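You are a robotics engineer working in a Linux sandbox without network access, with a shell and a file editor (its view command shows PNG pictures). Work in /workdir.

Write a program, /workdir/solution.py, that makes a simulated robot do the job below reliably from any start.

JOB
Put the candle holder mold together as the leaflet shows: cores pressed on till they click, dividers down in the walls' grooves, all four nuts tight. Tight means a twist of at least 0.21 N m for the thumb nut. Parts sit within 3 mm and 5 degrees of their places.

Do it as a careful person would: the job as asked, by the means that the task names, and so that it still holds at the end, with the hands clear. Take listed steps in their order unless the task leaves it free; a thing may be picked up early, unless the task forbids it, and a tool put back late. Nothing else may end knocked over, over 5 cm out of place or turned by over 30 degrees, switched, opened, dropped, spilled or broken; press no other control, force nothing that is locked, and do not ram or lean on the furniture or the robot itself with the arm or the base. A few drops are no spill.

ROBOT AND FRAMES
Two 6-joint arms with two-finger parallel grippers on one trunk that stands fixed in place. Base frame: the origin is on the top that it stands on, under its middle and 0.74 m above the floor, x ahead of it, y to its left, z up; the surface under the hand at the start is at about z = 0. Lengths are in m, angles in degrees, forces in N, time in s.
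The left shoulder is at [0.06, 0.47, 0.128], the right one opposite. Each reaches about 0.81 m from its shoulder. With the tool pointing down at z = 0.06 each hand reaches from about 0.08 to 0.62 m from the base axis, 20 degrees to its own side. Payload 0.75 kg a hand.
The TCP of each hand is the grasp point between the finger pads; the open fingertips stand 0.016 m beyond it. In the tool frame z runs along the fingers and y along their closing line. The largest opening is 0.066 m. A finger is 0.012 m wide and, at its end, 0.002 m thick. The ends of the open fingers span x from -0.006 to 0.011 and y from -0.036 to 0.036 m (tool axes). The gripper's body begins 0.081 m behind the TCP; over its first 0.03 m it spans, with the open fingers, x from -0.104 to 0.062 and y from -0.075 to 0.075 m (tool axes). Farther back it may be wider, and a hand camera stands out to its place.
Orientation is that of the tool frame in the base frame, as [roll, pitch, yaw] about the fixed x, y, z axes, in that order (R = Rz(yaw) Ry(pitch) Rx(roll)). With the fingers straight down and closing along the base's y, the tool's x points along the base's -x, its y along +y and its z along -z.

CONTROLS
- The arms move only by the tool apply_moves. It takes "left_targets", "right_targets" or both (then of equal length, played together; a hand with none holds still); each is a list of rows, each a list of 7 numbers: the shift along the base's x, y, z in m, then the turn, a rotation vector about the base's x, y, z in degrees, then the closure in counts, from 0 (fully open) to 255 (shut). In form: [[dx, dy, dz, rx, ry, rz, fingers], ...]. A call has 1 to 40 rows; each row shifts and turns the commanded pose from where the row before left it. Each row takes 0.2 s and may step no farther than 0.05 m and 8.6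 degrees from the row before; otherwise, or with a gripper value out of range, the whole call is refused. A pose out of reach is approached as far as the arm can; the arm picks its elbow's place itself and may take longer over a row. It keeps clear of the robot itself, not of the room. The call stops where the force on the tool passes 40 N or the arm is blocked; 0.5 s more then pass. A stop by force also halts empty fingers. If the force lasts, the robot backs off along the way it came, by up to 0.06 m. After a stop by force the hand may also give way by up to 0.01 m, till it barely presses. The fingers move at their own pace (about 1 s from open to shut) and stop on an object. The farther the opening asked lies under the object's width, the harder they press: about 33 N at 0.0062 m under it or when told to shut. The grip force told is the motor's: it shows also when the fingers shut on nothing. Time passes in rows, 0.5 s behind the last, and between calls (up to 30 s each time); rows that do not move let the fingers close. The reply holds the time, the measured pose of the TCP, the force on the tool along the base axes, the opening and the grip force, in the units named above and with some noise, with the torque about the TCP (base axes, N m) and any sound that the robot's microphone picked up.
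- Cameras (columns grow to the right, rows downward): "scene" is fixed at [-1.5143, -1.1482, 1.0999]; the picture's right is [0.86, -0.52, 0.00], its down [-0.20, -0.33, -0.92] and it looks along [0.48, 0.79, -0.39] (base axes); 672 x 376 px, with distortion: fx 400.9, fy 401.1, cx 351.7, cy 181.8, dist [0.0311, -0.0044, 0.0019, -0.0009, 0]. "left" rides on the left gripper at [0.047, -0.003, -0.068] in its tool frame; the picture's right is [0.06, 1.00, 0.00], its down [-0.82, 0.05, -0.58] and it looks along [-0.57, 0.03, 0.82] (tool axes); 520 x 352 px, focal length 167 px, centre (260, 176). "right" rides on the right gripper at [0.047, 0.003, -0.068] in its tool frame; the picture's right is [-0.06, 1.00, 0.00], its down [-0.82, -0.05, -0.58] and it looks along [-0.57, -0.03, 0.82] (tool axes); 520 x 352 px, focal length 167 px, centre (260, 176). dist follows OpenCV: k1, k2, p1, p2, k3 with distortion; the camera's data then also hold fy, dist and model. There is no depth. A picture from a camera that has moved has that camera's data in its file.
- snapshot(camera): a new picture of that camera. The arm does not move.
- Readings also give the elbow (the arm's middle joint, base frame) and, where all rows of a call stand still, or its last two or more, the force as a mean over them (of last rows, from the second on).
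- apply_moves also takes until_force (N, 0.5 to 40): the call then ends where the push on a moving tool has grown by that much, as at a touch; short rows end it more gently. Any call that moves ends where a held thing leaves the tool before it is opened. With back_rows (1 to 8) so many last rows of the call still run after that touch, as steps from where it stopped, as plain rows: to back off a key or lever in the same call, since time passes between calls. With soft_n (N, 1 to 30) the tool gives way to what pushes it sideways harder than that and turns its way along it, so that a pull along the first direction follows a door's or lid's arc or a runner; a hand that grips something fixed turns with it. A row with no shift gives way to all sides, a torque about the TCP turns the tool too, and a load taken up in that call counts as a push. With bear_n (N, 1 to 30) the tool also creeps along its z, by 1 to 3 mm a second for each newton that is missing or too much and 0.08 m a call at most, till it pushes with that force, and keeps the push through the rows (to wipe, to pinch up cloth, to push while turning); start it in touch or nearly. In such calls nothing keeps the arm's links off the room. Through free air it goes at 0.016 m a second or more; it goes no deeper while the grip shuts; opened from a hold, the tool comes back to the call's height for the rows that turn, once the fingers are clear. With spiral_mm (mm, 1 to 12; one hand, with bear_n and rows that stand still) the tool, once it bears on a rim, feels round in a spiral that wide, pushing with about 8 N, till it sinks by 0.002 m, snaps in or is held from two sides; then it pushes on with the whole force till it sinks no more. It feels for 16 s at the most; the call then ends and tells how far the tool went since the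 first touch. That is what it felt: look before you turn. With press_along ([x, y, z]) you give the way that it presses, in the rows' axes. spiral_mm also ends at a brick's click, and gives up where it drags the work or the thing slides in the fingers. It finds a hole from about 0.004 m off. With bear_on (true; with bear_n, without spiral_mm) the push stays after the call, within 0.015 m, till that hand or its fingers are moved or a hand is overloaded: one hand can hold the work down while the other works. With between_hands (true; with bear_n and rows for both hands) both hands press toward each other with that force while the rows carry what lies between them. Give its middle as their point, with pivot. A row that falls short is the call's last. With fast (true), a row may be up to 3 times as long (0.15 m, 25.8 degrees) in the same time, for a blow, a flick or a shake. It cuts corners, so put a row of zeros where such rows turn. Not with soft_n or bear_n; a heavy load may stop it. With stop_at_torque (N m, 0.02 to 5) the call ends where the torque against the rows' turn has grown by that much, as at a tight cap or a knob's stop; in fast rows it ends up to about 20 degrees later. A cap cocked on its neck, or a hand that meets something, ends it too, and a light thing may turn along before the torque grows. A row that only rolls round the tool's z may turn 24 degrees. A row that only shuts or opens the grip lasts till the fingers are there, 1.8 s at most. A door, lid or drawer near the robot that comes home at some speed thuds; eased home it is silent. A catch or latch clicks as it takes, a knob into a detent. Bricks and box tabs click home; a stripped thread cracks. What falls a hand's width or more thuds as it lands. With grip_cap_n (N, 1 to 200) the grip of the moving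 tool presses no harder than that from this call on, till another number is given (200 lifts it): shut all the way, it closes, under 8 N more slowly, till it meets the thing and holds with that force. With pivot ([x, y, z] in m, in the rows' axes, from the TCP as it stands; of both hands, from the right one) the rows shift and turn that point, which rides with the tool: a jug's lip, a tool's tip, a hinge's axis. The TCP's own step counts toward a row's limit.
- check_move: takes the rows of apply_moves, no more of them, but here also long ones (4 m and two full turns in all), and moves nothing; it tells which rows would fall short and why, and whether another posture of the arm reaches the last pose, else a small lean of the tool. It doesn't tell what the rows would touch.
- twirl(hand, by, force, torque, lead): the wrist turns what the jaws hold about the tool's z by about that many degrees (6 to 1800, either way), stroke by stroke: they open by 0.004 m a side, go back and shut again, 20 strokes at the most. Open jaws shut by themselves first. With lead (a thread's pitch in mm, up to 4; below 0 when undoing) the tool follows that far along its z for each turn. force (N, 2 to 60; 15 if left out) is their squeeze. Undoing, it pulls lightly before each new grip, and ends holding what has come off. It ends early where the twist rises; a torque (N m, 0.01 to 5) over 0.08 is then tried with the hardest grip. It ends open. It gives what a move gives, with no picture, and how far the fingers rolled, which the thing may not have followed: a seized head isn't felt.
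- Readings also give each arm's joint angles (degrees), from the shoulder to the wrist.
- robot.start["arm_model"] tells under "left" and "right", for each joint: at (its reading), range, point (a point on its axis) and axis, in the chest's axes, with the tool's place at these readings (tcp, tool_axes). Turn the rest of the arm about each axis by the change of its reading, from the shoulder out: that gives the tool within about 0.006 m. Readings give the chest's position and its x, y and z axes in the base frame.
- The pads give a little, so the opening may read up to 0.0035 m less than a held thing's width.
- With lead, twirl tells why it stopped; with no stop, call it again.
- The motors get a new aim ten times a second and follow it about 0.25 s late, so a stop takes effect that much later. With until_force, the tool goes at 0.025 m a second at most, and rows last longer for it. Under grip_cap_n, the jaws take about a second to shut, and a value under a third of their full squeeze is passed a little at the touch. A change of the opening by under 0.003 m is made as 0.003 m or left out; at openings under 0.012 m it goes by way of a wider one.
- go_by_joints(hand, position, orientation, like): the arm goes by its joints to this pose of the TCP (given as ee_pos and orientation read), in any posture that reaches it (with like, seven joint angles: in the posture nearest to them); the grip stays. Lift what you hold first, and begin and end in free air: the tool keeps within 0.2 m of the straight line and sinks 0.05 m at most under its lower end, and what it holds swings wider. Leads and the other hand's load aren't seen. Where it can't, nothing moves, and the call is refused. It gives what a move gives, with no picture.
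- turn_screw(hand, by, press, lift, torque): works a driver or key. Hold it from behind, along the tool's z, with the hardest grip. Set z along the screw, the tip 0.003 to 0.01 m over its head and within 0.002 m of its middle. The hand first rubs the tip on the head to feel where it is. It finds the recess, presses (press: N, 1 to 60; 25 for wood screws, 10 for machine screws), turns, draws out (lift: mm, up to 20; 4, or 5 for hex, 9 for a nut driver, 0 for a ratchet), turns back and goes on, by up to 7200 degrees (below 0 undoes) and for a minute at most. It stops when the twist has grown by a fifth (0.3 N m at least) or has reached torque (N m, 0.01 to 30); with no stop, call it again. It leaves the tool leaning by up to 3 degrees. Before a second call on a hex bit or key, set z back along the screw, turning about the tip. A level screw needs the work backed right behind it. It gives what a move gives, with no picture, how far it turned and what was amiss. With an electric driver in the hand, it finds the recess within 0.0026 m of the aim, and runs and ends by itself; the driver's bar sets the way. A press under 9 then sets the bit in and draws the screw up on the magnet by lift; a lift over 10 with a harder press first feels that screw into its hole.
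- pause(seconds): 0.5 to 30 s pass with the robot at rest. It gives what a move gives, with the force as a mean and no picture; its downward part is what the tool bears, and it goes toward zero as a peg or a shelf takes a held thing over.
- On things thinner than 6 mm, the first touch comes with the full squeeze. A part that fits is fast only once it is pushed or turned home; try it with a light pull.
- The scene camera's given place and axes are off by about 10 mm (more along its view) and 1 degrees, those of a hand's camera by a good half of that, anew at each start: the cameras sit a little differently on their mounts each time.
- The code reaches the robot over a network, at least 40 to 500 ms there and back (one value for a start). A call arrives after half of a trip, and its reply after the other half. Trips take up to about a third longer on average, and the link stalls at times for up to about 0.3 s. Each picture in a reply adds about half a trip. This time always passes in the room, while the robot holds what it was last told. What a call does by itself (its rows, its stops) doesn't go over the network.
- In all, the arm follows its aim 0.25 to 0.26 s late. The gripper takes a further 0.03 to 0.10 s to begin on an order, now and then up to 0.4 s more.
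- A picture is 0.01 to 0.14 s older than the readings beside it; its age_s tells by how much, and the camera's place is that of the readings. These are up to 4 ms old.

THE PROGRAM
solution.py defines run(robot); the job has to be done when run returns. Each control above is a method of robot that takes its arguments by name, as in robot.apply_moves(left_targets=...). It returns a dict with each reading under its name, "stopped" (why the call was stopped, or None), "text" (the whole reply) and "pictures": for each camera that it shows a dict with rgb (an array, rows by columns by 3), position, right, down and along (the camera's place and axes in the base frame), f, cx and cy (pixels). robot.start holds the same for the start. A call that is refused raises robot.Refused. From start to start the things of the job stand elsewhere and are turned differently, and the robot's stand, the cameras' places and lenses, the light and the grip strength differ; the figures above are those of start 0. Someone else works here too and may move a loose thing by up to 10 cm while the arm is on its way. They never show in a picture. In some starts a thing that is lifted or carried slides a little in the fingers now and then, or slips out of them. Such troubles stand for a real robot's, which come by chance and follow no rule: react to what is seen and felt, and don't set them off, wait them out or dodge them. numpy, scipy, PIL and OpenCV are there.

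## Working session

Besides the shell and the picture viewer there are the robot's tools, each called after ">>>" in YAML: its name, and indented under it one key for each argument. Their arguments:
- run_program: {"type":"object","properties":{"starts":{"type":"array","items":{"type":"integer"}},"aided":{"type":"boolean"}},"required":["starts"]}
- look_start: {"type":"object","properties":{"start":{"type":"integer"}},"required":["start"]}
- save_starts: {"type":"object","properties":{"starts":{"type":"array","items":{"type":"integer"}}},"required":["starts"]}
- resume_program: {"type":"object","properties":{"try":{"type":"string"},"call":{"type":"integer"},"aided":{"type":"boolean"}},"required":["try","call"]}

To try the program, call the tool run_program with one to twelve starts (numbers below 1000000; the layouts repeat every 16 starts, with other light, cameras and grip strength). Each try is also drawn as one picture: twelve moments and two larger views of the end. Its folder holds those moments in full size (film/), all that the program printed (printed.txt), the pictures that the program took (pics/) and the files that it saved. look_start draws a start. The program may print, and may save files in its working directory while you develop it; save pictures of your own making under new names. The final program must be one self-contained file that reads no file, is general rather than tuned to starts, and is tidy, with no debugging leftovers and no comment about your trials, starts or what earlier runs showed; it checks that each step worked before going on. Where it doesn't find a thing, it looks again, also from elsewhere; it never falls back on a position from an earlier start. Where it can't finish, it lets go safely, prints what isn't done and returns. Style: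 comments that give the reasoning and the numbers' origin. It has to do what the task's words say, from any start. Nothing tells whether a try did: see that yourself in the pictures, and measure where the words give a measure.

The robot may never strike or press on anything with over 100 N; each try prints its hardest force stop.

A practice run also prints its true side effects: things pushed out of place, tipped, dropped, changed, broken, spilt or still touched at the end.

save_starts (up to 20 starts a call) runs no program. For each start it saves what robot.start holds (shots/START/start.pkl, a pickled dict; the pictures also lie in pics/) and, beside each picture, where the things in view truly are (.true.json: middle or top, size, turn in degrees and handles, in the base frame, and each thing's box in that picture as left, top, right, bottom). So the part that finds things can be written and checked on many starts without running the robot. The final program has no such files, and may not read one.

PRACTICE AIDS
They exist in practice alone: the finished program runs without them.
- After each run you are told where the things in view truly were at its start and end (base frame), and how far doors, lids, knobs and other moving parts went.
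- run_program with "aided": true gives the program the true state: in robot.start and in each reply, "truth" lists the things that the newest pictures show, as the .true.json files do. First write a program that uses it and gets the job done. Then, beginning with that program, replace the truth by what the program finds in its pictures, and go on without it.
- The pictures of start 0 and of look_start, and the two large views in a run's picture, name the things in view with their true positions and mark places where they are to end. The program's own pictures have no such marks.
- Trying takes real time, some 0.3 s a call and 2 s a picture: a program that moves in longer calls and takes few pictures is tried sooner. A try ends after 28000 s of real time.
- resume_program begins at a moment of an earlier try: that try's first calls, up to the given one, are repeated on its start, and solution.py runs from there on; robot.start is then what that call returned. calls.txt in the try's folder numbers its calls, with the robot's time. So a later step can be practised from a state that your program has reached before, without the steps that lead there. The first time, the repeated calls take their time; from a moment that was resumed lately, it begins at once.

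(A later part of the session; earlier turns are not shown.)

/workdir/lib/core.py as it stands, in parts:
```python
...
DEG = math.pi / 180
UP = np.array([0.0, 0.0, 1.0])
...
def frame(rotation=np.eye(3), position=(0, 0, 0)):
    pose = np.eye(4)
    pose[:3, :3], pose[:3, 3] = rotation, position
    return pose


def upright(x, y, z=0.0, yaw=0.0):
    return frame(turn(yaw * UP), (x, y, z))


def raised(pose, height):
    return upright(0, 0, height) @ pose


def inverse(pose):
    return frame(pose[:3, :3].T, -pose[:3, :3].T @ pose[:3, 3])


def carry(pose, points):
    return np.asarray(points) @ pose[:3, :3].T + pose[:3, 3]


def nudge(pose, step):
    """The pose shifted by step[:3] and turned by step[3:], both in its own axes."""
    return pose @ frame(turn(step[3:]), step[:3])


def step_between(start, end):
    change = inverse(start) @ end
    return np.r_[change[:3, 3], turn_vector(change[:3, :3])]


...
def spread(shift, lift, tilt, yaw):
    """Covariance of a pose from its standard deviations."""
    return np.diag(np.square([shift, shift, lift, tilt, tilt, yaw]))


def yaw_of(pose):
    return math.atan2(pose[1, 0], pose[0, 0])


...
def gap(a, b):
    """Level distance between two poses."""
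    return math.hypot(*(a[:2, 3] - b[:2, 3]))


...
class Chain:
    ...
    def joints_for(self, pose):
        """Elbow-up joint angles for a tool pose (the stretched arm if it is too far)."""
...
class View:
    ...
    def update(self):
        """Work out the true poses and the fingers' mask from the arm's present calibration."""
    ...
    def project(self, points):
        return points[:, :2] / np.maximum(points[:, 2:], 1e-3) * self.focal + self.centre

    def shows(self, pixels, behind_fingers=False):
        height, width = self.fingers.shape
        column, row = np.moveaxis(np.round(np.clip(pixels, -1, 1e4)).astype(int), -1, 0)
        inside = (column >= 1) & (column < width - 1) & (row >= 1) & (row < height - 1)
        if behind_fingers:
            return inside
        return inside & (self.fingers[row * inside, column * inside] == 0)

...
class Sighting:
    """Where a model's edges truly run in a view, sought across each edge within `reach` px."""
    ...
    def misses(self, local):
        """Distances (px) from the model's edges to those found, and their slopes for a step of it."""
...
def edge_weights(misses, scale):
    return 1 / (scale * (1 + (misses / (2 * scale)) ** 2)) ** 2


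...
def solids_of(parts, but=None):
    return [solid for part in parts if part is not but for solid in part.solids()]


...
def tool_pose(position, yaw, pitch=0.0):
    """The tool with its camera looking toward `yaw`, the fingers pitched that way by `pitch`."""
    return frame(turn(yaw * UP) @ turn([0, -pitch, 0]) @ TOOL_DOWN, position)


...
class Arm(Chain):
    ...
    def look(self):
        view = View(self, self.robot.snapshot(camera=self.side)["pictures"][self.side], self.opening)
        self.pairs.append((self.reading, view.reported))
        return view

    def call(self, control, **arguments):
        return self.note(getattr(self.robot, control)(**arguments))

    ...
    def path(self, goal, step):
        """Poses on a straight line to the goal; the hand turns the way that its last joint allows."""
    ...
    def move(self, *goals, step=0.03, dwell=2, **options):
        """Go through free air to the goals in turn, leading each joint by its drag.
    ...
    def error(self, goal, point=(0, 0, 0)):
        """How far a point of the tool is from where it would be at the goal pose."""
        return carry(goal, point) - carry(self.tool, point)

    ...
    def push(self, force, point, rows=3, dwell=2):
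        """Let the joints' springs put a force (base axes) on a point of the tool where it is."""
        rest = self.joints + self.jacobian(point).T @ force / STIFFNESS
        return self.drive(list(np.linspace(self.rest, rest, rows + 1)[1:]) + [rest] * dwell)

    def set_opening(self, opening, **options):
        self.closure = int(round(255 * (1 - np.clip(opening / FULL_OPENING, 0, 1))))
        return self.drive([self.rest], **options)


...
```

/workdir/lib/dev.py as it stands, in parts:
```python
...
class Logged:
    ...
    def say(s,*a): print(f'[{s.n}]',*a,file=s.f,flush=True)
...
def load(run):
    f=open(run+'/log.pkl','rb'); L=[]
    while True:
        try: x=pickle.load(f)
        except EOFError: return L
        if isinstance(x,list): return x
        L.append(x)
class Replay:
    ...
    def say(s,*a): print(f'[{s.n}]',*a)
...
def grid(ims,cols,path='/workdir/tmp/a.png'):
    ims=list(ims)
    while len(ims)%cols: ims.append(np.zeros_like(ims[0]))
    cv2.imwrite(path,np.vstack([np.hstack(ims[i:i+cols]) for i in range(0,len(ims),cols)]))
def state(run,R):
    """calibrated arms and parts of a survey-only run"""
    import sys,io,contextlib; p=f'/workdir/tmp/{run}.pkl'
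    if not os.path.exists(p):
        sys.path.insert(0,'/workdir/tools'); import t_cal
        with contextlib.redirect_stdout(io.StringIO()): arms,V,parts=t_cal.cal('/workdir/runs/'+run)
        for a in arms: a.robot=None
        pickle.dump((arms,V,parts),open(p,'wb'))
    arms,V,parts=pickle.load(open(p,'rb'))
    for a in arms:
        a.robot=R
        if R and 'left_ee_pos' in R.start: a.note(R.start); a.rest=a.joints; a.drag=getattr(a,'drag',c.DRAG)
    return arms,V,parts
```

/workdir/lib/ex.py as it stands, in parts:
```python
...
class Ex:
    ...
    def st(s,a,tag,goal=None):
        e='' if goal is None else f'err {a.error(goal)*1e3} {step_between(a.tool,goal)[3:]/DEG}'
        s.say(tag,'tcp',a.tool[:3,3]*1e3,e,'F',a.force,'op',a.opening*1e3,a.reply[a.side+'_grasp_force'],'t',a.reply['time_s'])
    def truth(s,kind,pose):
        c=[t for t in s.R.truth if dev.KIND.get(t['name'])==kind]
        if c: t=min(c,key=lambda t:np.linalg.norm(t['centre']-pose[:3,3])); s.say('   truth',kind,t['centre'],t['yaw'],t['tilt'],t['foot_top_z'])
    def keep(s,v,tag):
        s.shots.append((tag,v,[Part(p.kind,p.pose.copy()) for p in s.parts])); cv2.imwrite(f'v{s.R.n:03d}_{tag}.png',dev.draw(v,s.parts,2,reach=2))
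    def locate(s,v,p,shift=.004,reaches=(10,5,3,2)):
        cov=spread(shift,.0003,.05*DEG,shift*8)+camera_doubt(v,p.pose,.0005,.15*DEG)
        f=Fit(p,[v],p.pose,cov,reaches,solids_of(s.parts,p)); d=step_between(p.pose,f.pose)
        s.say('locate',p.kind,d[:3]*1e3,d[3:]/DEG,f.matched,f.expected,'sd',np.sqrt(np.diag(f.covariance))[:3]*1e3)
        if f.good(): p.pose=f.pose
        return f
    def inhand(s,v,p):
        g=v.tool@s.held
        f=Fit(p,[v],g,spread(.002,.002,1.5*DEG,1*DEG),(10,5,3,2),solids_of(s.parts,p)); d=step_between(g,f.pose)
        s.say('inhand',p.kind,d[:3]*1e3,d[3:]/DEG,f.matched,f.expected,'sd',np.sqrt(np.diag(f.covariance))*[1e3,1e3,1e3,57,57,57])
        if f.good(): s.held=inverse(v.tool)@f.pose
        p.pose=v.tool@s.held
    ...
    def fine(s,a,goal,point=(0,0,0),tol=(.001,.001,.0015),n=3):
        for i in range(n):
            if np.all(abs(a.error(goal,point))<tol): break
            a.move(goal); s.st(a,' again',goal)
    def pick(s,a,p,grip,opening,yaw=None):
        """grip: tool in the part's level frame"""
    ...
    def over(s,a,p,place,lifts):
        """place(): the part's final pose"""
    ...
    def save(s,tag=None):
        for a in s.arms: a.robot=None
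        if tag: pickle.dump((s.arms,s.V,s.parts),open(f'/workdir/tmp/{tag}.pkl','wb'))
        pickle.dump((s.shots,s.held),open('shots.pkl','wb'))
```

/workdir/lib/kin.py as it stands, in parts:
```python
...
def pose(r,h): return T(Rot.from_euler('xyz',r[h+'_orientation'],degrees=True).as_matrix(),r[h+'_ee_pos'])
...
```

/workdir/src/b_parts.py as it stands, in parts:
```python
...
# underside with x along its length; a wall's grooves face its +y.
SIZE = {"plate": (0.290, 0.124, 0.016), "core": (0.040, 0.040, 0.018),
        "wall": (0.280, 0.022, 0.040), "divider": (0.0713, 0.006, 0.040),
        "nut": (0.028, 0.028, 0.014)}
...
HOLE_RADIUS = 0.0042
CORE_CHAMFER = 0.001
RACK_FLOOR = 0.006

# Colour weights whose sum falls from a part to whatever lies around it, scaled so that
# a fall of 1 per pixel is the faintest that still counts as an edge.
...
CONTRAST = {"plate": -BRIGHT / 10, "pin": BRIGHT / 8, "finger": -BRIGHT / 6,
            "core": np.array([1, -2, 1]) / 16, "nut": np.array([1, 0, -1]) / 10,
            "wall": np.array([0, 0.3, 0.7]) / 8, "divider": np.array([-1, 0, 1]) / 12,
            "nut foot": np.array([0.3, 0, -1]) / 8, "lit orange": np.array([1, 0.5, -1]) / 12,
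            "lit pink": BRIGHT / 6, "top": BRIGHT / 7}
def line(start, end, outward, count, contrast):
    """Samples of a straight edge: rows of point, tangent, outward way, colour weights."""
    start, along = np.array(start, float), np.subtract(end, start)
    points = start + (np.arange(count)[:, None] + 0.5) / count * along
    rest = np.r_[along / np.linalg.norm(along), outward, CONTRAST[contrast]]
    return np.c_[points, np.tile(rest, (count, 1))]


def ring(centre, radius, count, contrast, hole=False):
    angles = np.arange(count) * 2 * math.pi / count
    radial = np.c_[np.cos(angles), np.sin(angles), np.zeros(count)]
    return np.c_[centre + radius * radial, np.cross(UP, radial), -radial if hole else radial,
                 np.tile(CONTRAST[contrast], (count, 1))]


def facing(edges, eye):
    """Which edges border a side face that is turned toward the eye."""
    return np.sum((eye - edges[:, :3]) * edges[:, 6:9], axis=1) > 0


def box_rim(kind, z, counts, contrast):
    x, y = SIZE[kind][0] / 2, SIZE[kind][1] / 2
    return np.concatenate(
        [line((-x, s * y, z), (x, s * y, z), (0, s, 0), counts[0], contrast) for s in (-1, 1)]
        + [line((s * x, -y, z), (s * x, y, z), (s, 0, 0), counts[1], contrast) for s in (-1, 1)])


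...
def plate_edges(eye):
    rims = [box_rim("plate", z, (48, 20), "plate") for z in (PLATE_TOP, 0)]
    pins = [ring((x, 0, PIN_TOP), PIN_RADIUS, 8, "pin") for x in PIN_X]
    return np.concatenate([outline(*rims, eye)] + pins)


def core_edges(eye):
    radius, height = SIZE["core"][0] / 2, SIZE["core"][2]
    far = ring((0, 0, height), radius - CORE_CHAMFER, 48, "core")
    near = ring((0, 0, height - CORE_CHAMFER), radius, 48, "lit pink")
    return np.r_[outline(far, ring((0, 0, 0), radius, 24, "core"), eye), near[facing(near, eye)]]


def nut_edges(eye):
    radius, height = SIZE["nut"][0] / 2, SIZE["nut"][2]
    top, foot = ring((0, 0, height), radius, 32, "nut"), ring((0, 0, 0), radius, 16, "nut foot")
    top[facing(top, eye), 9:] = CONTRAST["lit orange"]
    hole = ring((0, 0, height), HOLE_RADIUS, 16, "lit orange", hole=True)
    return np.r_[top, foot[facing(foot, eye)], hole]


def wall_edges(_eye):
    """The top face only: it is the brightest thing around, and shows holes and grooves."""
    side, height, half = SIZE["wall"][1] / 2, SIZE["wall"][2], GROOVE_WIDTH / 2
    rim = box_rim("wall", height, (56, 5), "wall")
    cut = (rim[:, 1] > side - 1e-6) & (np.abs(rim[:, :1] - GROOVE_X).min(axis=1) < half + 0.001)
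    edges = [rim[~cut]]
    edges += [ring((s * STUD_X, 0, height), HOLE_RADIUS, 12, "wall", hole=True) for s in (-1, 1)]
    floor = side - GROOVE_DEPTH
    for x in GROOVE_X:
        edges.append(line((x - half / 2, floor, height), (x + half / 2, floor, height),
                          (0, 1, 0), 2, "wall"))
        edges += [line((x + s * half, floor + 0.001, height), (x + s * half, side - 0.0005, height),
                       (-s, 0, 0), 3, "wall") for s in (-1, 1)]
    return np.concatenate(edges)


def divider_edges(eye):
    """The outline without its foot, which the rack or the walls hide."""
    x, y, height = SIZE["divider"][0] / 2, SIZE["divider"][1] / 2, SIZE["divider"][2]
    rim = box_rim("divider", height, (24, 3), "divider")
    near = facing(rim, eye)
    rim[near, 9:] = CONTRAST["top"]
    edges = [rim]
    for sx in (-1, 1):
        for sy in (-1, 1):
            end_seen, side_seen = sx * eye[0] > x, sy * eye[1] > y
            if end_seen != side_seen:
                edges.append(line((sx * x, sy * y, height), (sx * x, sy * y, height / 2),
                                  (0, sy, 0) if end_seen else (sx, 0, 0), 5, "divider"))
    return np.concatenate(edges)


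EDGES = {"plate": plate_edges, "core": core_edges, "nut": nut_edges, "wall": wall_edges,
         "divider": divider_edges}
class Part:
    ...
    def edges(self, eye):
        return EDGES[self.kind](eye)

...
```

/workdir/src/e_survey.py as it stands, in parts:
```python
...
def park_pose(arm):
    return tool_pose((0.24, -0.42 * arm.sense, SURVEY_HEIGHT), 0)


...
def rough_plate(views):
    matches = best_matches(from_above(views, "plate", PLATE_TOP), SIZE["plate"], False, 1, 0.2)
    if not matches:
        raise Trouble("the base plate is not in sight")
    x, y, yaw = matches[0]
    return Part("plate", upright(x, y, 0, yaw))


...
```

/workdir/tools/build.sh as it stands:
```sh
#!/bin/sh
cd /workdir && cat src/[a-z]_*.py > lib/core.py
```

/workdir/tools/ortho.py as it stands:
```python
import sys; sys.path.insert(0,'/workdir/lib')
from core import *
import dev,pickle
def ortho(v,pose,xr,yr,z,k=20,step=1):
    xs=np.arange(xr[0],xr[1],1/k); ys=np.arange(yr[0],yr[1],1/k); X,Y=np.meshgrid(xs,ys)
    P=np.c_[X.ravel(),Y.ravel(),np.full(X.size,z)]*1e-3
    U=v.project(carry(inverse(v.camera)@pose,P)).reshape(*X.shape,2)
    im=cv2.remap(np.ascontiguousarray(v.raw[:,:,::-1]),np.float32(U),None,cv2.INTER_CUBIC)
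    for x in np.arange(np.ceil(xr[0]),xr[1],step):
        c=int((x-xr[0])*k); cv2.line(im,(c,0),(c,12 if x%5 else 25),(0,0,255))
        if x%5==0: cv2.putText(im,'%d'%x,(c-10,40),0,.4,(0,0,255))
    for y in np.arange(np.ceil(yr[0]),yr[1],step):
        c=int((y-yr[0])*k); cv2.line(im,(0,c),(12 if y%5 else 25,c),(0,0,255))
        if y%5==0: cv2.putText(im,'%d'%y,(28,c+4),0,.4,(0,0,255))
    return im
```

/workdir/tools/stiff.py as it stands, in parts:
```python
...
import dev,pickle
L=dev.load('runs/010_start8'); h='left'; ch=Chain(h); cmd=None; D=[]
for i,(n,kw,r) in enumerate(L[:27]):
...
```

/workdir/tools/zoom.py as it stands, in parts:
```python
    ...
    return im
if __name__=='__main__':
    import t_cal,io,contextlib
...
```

View /workdir/tmp/a.png

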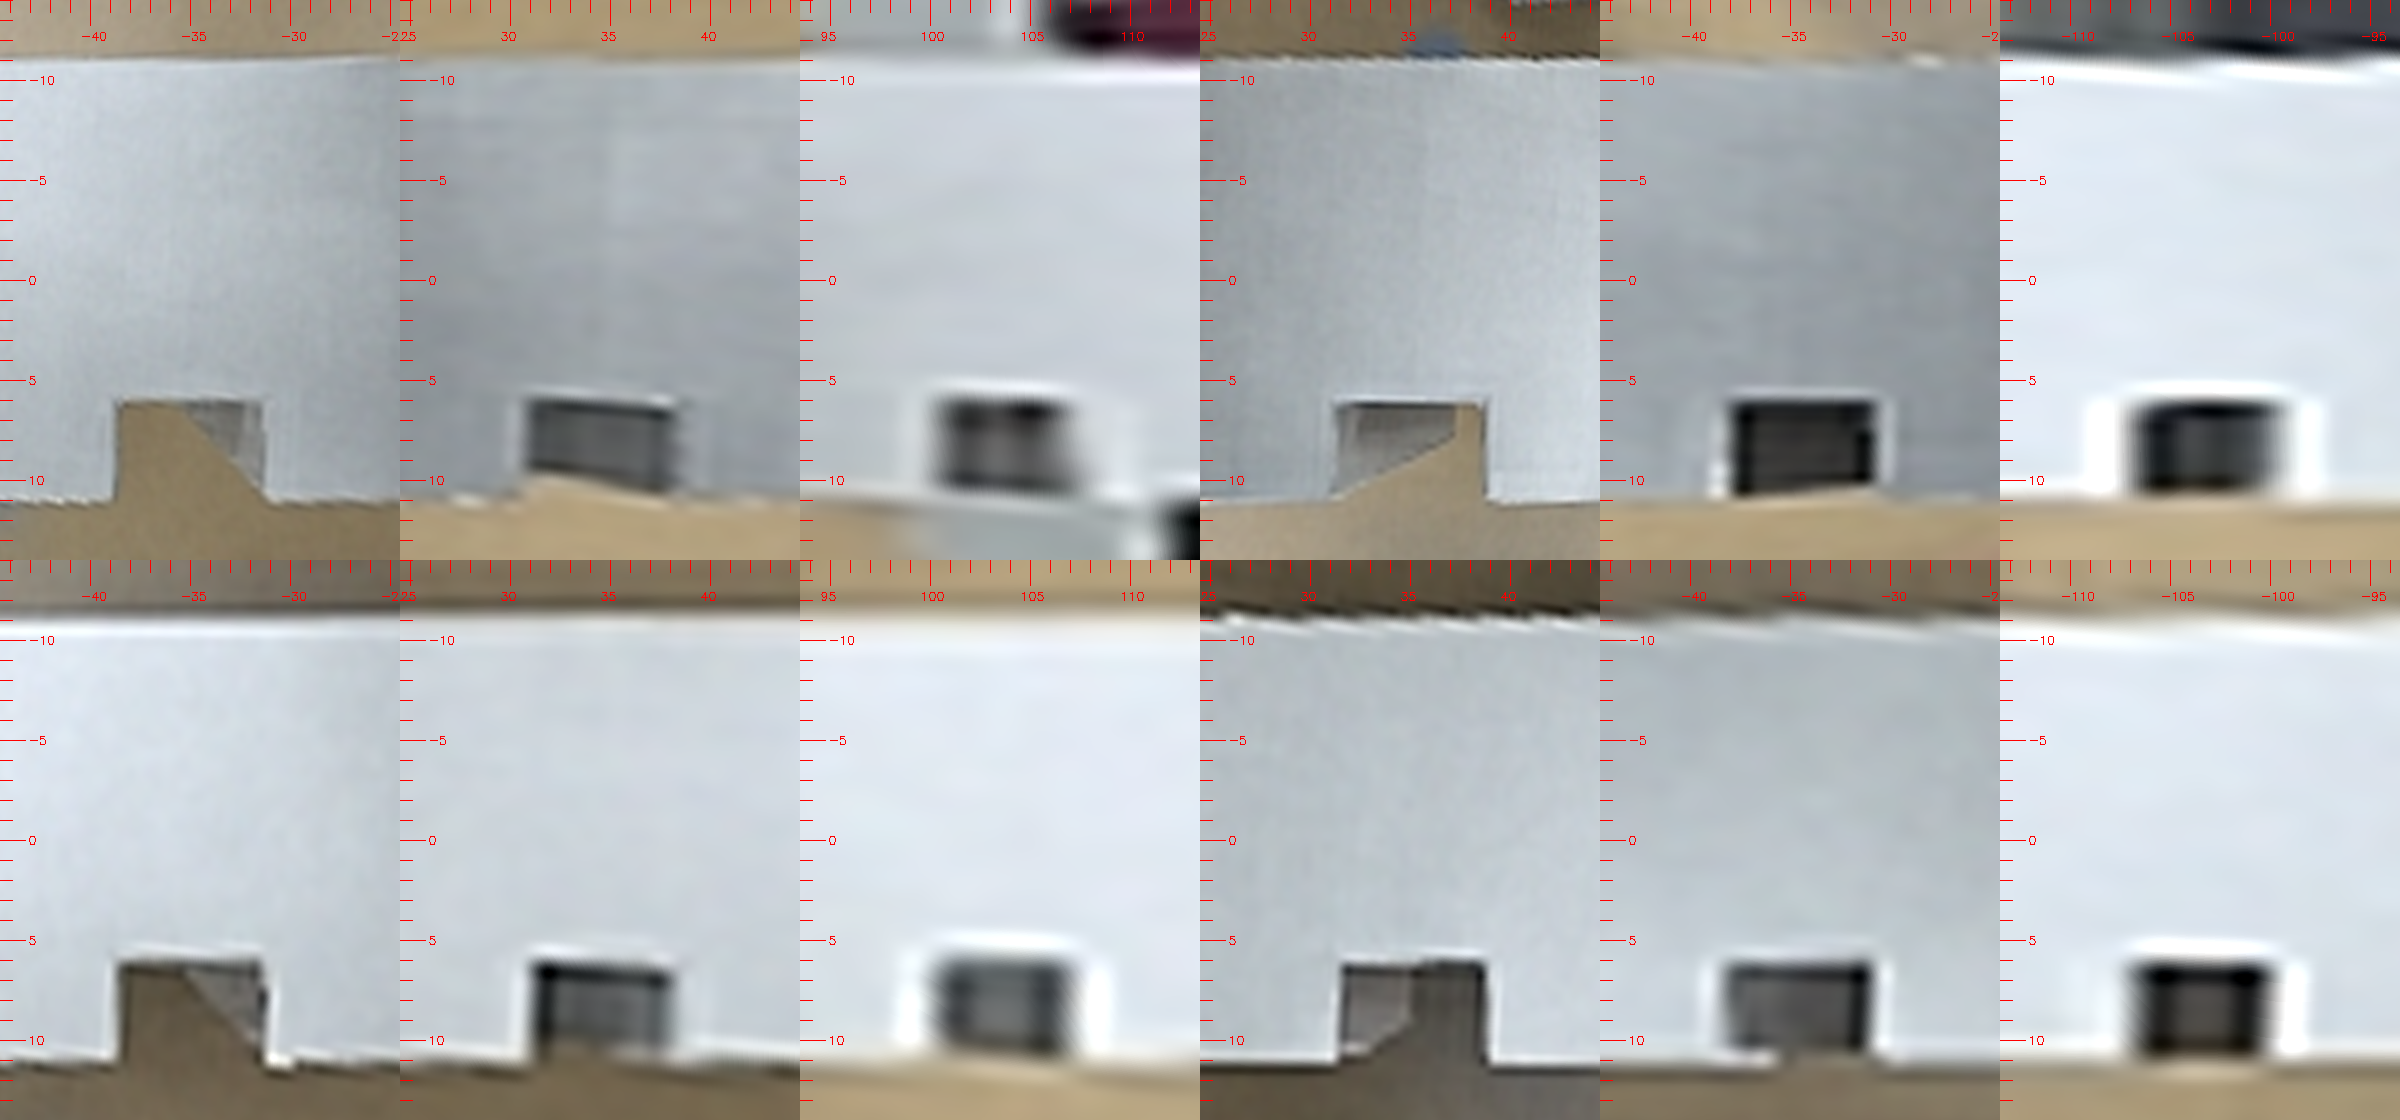

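```bash
cd /workdir && cat > tools/dims.py <<'E'
"""joint fit of model dimensions, calibration and part poses over survey views (+ close views with own pose freedom)"""
import sys; sys.path.insert(0,'/workdir/lib')
import core as c
from core import *
import dev,pickle
P=dict(plate_l=290,plate_w=124,plate_h=16,pin_x=69.3,pin_top=24.5,pin_r=3,core_d=40,core_h=18,cham=1,cham_z=1,wall_l=280,wall_w=22,g1=34.65,g2=103.95,gw=7.5,gd=5,stud_x=124,hole=4.2,nut_d=28,nut_h=14,nut_hole=4.2,div_l=71.3,div_t=6)
def edges(kind,eye,P):
    p={k:v*1e-3 for k,v in P.items()}
    c.SIZE.update(plate=(p['plate_l'],p['plate_w'],p['plate_h']),core=(p['core_d'],p['core_d'],p['core_h']),wall=(p['wall_l'],p['wall_w'],.04),nut=(p['nut_d'],p['nut_d'],p['nut_h']),divider=(p['div_l'],p['div_t'],.04))
    c.PLATE_TOP=p['plate_h']; c.PIN_X=(-p['pin_x'],0,p['pin_x']); c.PIN_TOP=p['pin_top']; c.PIN_RADIUS=p['pin_r']; c.CORE_CHAMFER=p['cham']; c.CORE_CHAMFER_Z=p['cham_z']
    c.GROOVE_X=(-p['g2'],-p['g1'],p['g1'],p['g2']); c.GROOVE_WIDTH=p['gw']; c.GROOVE_DEPTH=p['gd']; c.STUD_X=p['stud_x']; c.HOLE_RADIUS=p['nut_hole'] if kind=='nut' else p['hole']
    return c.EDGES[kind](eye)
def solve(items,P,fixed=()):
    """items: (views, part, others, prior cov)"""
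    names=list(P)
    for it in range(4):
        H=np.diag([1/(1e-3 if n in fixed else 3)**2 for n in names]); g=np.zeros(len(names)); back=[]; res={}
        for views,part,solids,cov,guess in items:
            A=np.linalg.inv(cov); B=np.zeros((6,len(names))); b=A@step_between(guess,part.pose)
            for v in views:
                L=inverse(v.camera)@part.pose; eye=inverse(L)[:3,3]; E=edges(part.kind,eye,P); s=Sighting(v,E,L,3 if it==0 else 2,solids)
                if len(s.points)<5: continue
                idx=np.argmin(np.linalg.norm(s.points[:,None]-E[None,:,:3],axis=2),1); m,J=s.misses(L); D=np.zeros((len(m),len(names)))
                for i,n in enumerate(names):
                    E2=edges(part.kind,eye,{**P,n:P[n]+1e-4})
                    if E2.shape==E.shape: D[:,i]=np.sum(J[:,:3]*(E2-E)[idx,:3],1)/1e-4
                w=edge_weights(m,.4); A+=J.T*w@J; B+=J.T*w@D; b+=J.T*w@m; H+=D.T*w@D; g+=D.T*w@m; res.setdefault(part.kind,[]).extend(m)
            Ai=np.linalg.inv(A); H-=B.T@Ai@B; g-=B.T@Ai@b; back.append((part,Ai,B,b))
        d=-np.linalg.solve(H,g)
        for part,Ai,B,b in back: part.pose=nudge(part.pose,-Ai@(b+B@d))
        for n,x in zip(names,d): P[n]+=x
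    sd=np.sqrt(np.diag(np.linalg.inv(H)))
    print(' '.join(f'{n}={P[n]:.2f}({s:.2f})' for n,s in zip(names,sd) if s<2 and n not in fixed)); print({k:round(float(np.median(np.abs(v))),3) for k,v in res.items()})
def survey_items(run):
    arms,V,parts=dev.state(run,None)
    return [(V,p,solids_of(parts,p),spread(.002,1e-5,1e-5,.02),p.pose.copy()) for p in parts]
if __name__=='__main__':
    for run in('008_start8','008_start13'): solve(survey_items(run),dict(P),('plate_l',))
    it=[]
    for run,kind in(('012_start8','core'),('010_start8','core'),('013_start8','wall')):
        for tag,v,parts in pickle.load(open(f'runs/{run}/shots.pkl','rb'))[0]:
            p=min([p for p in parts if p.kind==kind],key=lambda p:gap(p.pose,v.tool))
            if tag in('above','held','over'): it.append(([v],p,solids_of(parts,p),spread(.002,.0004 if tag=='above' else .001 if 0 else .003,.002 if tag=='above' else .01,.02),upright(*p.pose[:2,3],0,yaw_of(p.pose)) if tag=='above' else p.pose.copy()))
    solve(it,dict(P),('core_d','wall_w','wall_l'))
    solve(it,dict(P),('wall_l',))
E
sed -i 's/near = ring((0, 0, height - CORE_CHAMFER)/near = ring((0, 0, height - CORE_CHAMFER_Z)/; s/^CORE_CHAMFER = 0.001/CORE_CHAMFER = CORE_CHAMFER_Z = 0.001/' src/b_parts.py && tools/build.sh && time python3 tools/dims.py
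```

```text
plate_w=124.22(0.04) plate_h=15.34(0.05) pin_x=68.73(0.06) pin_top=24.74(0.09) pin_r=2.65(0.03) core_d=38.90(0.07) core_h=16.09(0.08) cham=-0.34(0.06) cham_z=0.44(0.11) wall_l=279.80(0.17) wall_w=21.68(0.04) g1=34.56(0.06) g2=103.69(0.08) gw=7.76(0.09) gd=5.08(0.08) stud_x=124.14(0.07) hole=4.45(0.05) nut_d=27.73(0.04) nut_h=13.81(0.04) nut_hole=4.19(0.04) div_l=71.32(0.10) div_t=6.01(0.03)
{'plate': 0.184, 'wall': 0.209, 'core': 0.238, 'nut': 0.171, 'divider': 0.141}
plate_w=123.97(0.05) plate_h=15.57(0.05) pin_x=69.09(0.06) pin_top=24.86(0.10) pin_r=2.84(0.03) core_d=37.83(0.09) core_h=16.94(0.10) cham=-0.60(0.07) cham_z=1.81(0.13) wall_l=279.43(0.14) wall_w=22.32(0.04) g1=34.41(0.05) g2=103.27(0.05) gw=7.03(0.07) gd=5.02(0.07) stud_x=123.68(0.06) hole=3.92(0.04) nut_d=27.83(0.06) nut_h=13.85(0.05) nut_hole=3.79(0.05) div_l=70.89(0.11) div_t=6.17(0.04)
{'plate': 0.25, 'wall': 0.242, 'core': 0.324, 'nut': 0.233, 'divider': 0.212}
core_h=15.79(0.15) cham=0.05(0.04) cham_z=-0.50(0.16) g1=34.98(0.04) g2=104.21(0.15) gw=7.61(0.04) gd=5.07(0.03) stud_x=124.85(0.16) hole=4.47(0.06)
{'core': 0.099, 'wall': 0.103}
core_d=40.11(0.12) core_h=15.68(0.18) cham=0.07(0.05) cham_z=-0.59(0.19) wall_w=21.74(0.05) g1=34.69(0.06) g2=103.74(0.16) gw=7.54(0.04) gd=4.99(0.03) stud_x=124.41(0.17) hole=4.45(0.06)
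{'core': 0.098, 'wall': 0.087}
real	0m16.540s
user	0m16.498s
sys	0m0.084s
```

```bash
cd /workdir && python3 - <<'E'
import sys; sys.path.insert(0,'/workdir/tools')
from ortho import *
ims=[]
S=[s for run in('012_start8','010_start8') for s in pickle.load(open(f'runs/{run}/shots.pkl','rb'))[0] if s[0] in('over','done')]
for run in('008_start8','008_start13'):
    arms,V,parts=dev.state(run,None); S+=[('s',v,parts) for v in V]
C=[]
for tag,v,parts in S:
    pl=parts[0]
    for i in(-1,1):
        for j in(-1,1):
            base=pl.pose@upright(i*.124,j*.0425,0); L=inverse(v.camera)@base; X=carry(L,[(0,0,.02),(0,0,.05),(0,0,.075)])
            if X[:,2].min()>.02 and v.shows(v.project(X)).all():
                eye=inverse(L)[:3,3]; az=math.atan2(eye[1],eye[0])
                if eye[2]<2.5*np.hypot(*eye[:2])+.05: C.append((np.linalg.norm(eye),v,base,az,i,j))
C.sort(key=lambda c:c[0])
for d,v,base,az,i,j in C[:16]:
    F=base@upright(0,0,0,az)@frame(np.array([[0,0,-1],[1,0,0],[0,-1,0.]]))
    im=ortho(v,F,(-10,10),(-80,-10),0,k=12); cv2.putText(im,f'{i} {j} az{az/DEG:.0f}',(60,820),0,.6,(0,255,0))
    for x in(6,14): cv2.line(im,(x*12,0),(x*12,840),(0,255,0))
    ims.append(im)
dev.grid(ims,8)
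E
```

```text
(no output)
```

View /workdir/tmp/a.png

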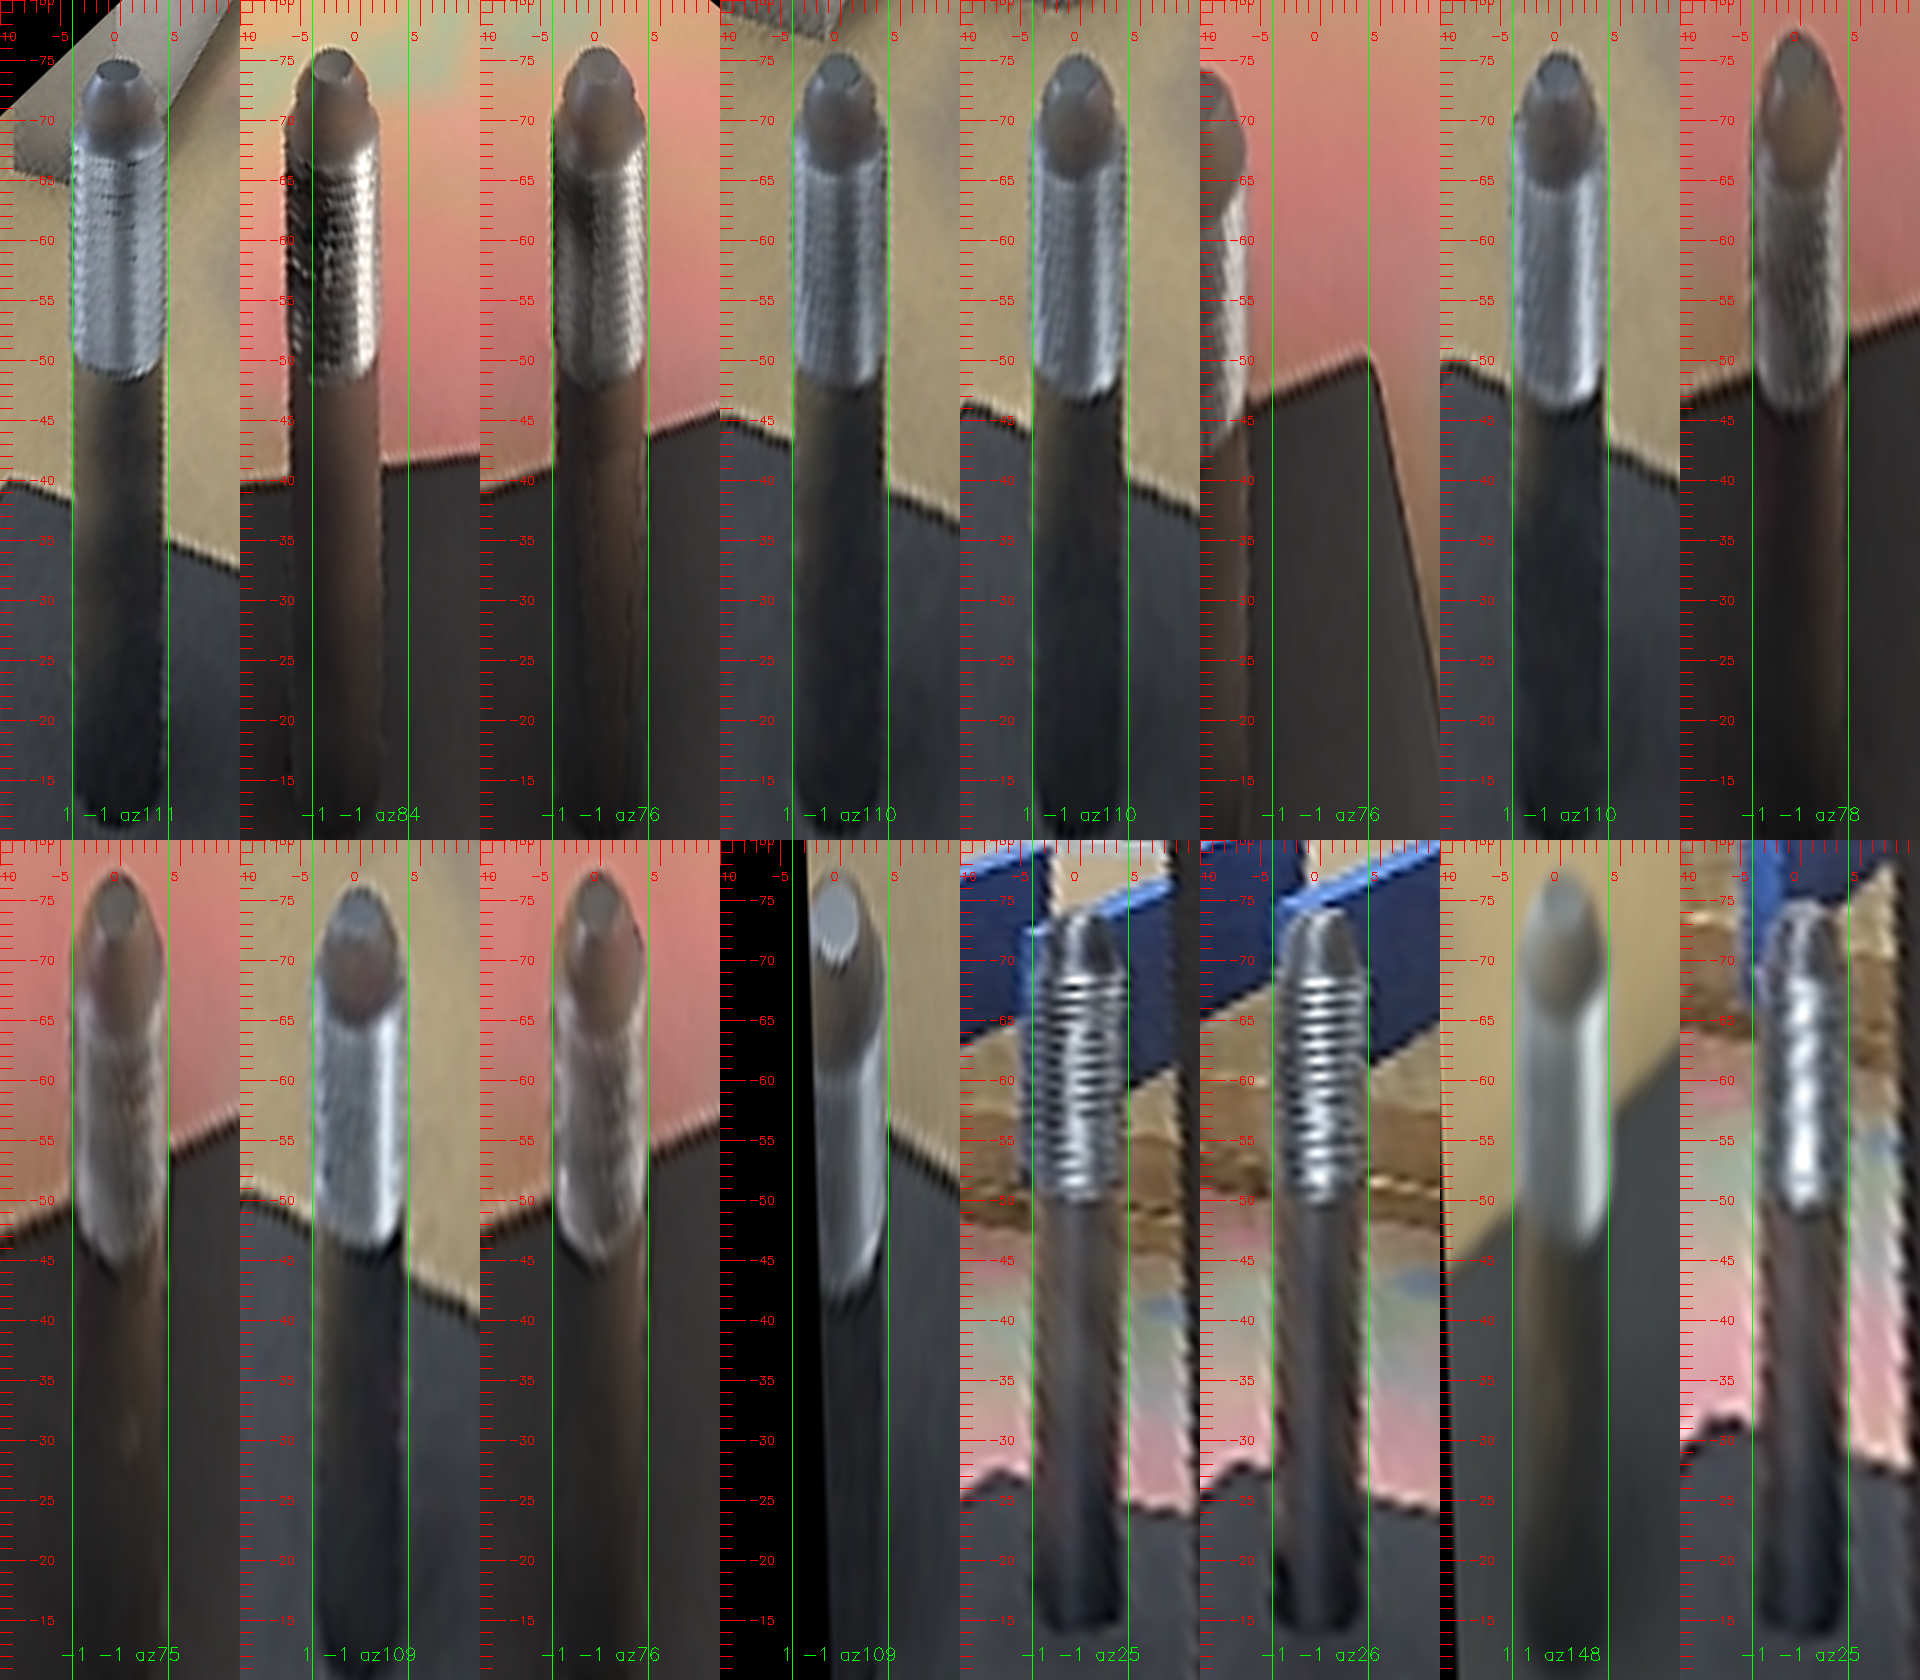

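```bash
cd /workdir && python3 - <<'E'
s=open('src/b_parts.py').read()
a=s.index('SIZE = {'); b=s.index('# Colour weights')
s=s[:a]+'''SIZE = {"plate": (0.290, 0.124, 0.0155), "core": (0.040, 0.040, 0.018),
        "wall": (0.280, 0.022, 0.040), "divider": (0.071, 0.006, 0.040),
        "nut": (0.028, 0.028, 0.014)}
COUNT = {"plate": 1, "core": 3, "wall": 2, "divider": 4, "nut": 4}
ROUND = ("core", "nut")
PLATE_TOP = 0.0165   # its rim, which SIZE gives, is chamfered
PIN_X, PIN_RADIUS, PIN_TOP = (-0.069, 0.0, 0.069), 0.0028, 0.0248
STUD_X, STUD_Y, STUD_RADIUS, STUD_TOP = 0.124, 0.0425, 0.004, 0.075
THREAD_TOP, THREAD_PITCH = 0.070, 0.00125
GROOVE_X, GROOVE_WIDTH, GROOVE_DEPTH = (-0.1035, -0.0345, 0.0345, 0.1035), 0.0075, 0.005
WALL_HOLE, NUT_HOLE = 0.0044, 0.004   # radii
CORE_CHAMFER = 0.002
RACK_FLOOR = 0.006

'''+s[b:]
s=s.replace('for z in (PLATE_TOP, 0)]','for z in (SIZE["plate"][2], 0)]')
a=s.index('    far = ring((0, 0, height), radius - CORE'); b=s.index('def nut_edges')
s=s[:a]+'''    top = ring((0, 0, height), radius - CORE_CHAMFER, 48, "core")
    shoulder = ring((0, 0, height - CORE_CHAMFER), radius, 48, "core")
    near = facing(shoulder, eye)
    chamfer_seen = np.sum((eye - top[:, :3]) * (top[:, 6:9] + UP), axis=1) > 0
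    shoulder[near, 9:] = CONTRAST["lit pink"]
    foot = ring((0, 0, 0), radius, 24, "core")
    return np.r_[top[~chamfer_seen], shoulder[chamfer_seen], foot[facing(foot, eye)]]


'''+s[b:]
s=s.replace('ring((0, 0, height), HOLE_RADIUS, 16','ring((0, 0, height), NUT_HOLE, 16').replace('height), HOLE_RADIUS, 12','height), WALL_HOLE, 12')
a=s.index('def divider_edges'); b=s.index('EDGES = {')
s=s[:a]+'''def divider_edges(eye, foot=False):
    """The outline, by default without the lower half, which the rack or the walls hide."""
    x, y, height = SIZE["divider"][0] / 2, SIZE["divider"][1] / 2, SIZE["divider"][2]
    rim = box_rim("divider", height, (24, 3), "divider")
    rim[facing(rim, eye), 9:] = CONTRAST["top"]
    edges = [rim]
    for sx in (-1, 1):
        for sy in (-1, 1):
            end_seen, side_seen = sx * eye[0] > x, sy * eye[1] > y
            if end_seen != side_seen:
                edges.append(line((sx * x, sy * y, height), (sx * x, sy * y, 0 if foot else height / 2),
                                  (0, sy, 0) if end_seen else (sx, 0, 0), 6, "divider"))
    if foot:
        low = box_rim("divider", 0, (12, 3), "divider")
        edges.append(low[facing(low, eye)])
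    return np.concatenate(edges)


'''+s[b:]
s=s.replace('''        return EDGES[self.kind](eye)''','''        if self.kind == "divider" and self.pose[2, 3] > 2 * PLATE_TOP:
            return divider_edges(eye, foot=True)
        return EDGES[self.kind](eye)''')
open('src/b_parts.py','w').write(s)
E
sed -i 's/from_above(views, "plate", PLATE_TOP)/from_above(views, "plate", SIZE["plate"][2])/' src/e_survey.py; tools/build.sh
cat > solution.py <<'E'
import sys; sys.path.insert(0,'/workdir/lib')
from ex import *
def run(robot):
    E=Ex(robot,'cores8'); a=E.L; W=[]
    def choose(a,p,place,z):
        return max([tool_pose((0,0,z),f) for f in (0,math.pi)],key=lambda g:min(175*DEG-abs(a.joints_for(T@g)[5]) for T in (p.pose,place())))
    def enter(a,p,goal,entry,tries=5):
        pt=E.held[:3,3]
        for i in range(tries):
            g=goal(entry+.005); a.move(g,step=.004); E.st(a,'hover',g); E.fine(a,g,pt,(.0007,.0007,.002))
            g=goal(entry-.006); a.move(g,step=.003); E.st(a,'enter',g); E.say('  pt err',a.error(g,pt)*1e3)
            v=a.look(); E.inhand(v,p); E.keep(v,'in'); E.truth(p.kind,p.pose)
            if a.error(goal(entry-.006),E.held[:3,3])[2]>-.003: return True
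    for xy,side in (((.251,.315),1),((.459,.235),-1)):
        p=near(E.parts,'wall',*xy); W.append(p)
        place=lambda:E.plate.pose@upright(0,side*STUD_Y,PLATE_TOP,math.pi*(side>0))
        E.pick(a,p,choose(a,p,place,.036),.05)
        goal=E.over(a,p,place,(.075,)); pt=E.held[:3,3]
        enter(a,p,goal,STUD_TOP-PLATE_TOP)
        a.move(goal(0),step=.006); E.st(a,'down',goal(0))
        a.push(np.array([0,0,-8]),pt); E.st(a,'push',goal(0))
        a.push(np.zeros(3),pt); E.st(a,'unloaded',goal(0))
        a.set_opening(.034); E.st(a,'open',goal(0))
        a.move(raised(a.tool,.07)); E.st(a,'up')
        v=a.look(); p.pose=place(); E.locate(v,E.plate); E.locate(v,p); E.keep(v,'done'); E.truth('wall',p.pose); E.truth('plate',p.pose)
    a.move(raised(a.tool,.05),park_pose(a)); a=E.Rt
    for xy,gx in (((.328,-.206),-.1035),((.292,-.206),-.0345)):
        p=near(E.parts,'divider',*xy)
        def place():
            ends=[carry(w.pose,(x,.011,0)) for w in W for x in GROOVE_X]; c=carry(E.plate.pose,(gx,0,0)); ends=sorted(ends,key=lambda e:np.linalg.norm(e-c))[:2]
            d=ends[1]-ends[0]; d*=np.sign(d[0]); return upright(*np.mean(ends,0),math.atan2(d[1],d[0]))
        E.pick(a,p,choose(a,p,place,.038),.022)
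        goal=E.over(a,p,place,(.052,)); pt=E.held[:3,3]
        v=E.shots[-1][1]
        for w in W: E.locate(v,w,.0007,(4,2))
        enter(a,p,goal,.04)
        a.move(goal(0),step=.006); E.st(a,'down',goal(0))
        a.push(np.array([0,0,-8]),pt); E.st(a,'push',goal(0))
        a.push(np.zeros(3),pt); E.st(a,'unloaded',goal(0))
        a.set_opening(.022); E.st(a,'open',goal(0))
        a.move(raised(a.tool,.07)); E.st(a,'up')
        v=a.look(); p.pose=place(); E.locate(v,E.plate); E.locate(v,p); E.keep(v,'done'); E.truth('divider',p.pose); E.truth('plate',p.pose)
    p=near(E.parts,'nut',.359,-.118); yaw=50*DEG
    E.pick(a,p,tool_pose((0,0,.019),0),.05,yaw)
    place=lambda:E.plate.pose@upright(-STUD_X,-STUD_Y,PLATE_TOP+.04,yaw_of(inverse(E.plate.pose)@upright(0,0,0,yaw_of(p.pose))))
    goal=E.over(a,p,place,(.05,.03)); pt=E.held[:3,3]
    g=goal(.023); a.move(g,step=.004); E.st(a,'hover',g); E.fine(a,g,pt,(.0007,.0007,.002))
    g=goal(.011); a.move(g,step=.003); E.st(a,'enter',g); E.truth('nut',a.tool)
    a.push(np.array([0,0,-6]),pt); E.st(a,'push',goal(0)); E.truth('nut',a.tool)
    for by in (360,1800,1800,900):
        r=a.call('twirl',hand='right',by=by,lead=1.25,torque=.3); E.st(a,'twirled',goal(0)); E.say(r['text']); 
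        v=a.look(); p.pose=raised(place(),0); E.keep(v,'twirl'); E.truth('nut',a.tool); E.truth('plate',a.tool)
    a.rest=a.joints; a.closure=80
    a.move(raised(a.tool,.07)); E.st(a,'up'); E.keep(a.look(),'end')
    E.save()
E
```

```text
(no output)
```

>>> resume_program:
  try: "012_start8"
  call: 208
  aided: true

```text
start 8: the program ran to its end; ended at 1046 s after 120 calls; force stops 0; side effects: none; picture: runs/014_start8/film.png
truly, at the start (base frame, m): mold base plate middle [0.19, 0.069, 0.038], turned -90.0 degrees; grooved mold wall middle [0.458, 0.238, 0.02], turned 0.0 degrees; grooved mold wall middle [0.251, 0.317, 0.02], turned -166.0 degrees; mold divider middle [0.221, -0.205, 0.026], turned -90.0 degrees; mold divider middle [0.257, -0.205, 0.026], turned -90.0 degrees; mold divider middle [0.293, -0.205, 0.026], turned -90.0 degrees; mold divider middle [0.329, -0.205, 0.026], turned -90.0 degrees; round mold core middle [0.376, -0.015, 0.009], turned -74.0 degrees; round mold core middle [0.145, -0.174, 0.009], turned 143.0 degrees; round mold core middle [0.378, 0.052, 0.009], turned -79.0 degrees; thumb nut middle [0.36, -0.116, 0.007], turned 68.0 degrees; thumb nut middle [0.384, -0.253, 0.007], turned -163.0 degrees; thumb nut middle [0.325, -0.296, 0.007], turned 44.0 degrees; thumb nut middle [0.401, -0.171, 0.007], turned -120.0 degrees; leaflet middle [0.569, -0.021, 0.133], turned -94.0 degrees; large mixing cup middle [0.57, -0.44, 0.054], turned 131.0 degrees
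truly, at the end (base frame, m): mold base plate middle [0.196, 0.077, 0.038], turned -92.0 degrees; grooved mold wall middle [0.238, 0.076, 0.037], turned 88.0 degrees; grooved mold wall middle [0.153, 0.079, 0.037], turned -92.0 degrees; mold divider middle [0.221, -0.205, 0.026], turned -90.0 degrees; mold divider middle [0.257, -0.205, 0.026], turned -90.0 degrees; mold divider middle [0.194, 0.043, 0.037], turned 178.0 degrees; mold divider middle [0.192, -0.026, 0.037], turned 178.0 degrees; round mold core middle [0.196, 0.077, 0.027], turned -73.0 degrees; round mold core middle [0.193, 0.008, 0.026], turned 141.0 degrees; round mold core middle [0.193, 0.152, 0.032], turned -82.0 degrees; thumb nut middle [0.234, -0.048, 0.066], turned -84.0 degrees; thumb nut middle [0.384, -0.253, 0.007], turned -163.0 degrees; thumb nut middle [0.325, -0.296, 0.007], turned 44.0 degrees; thumb nut middle [0.401, -0.171, 0.007], turned -120.0 degrees; poured mosaic piece middle [0.21, 0.504, 0.008], turned -120.0 degrees; poured mosaic piece middle [0.316, 0.506, 0.008], turned -75.0 degrees
```

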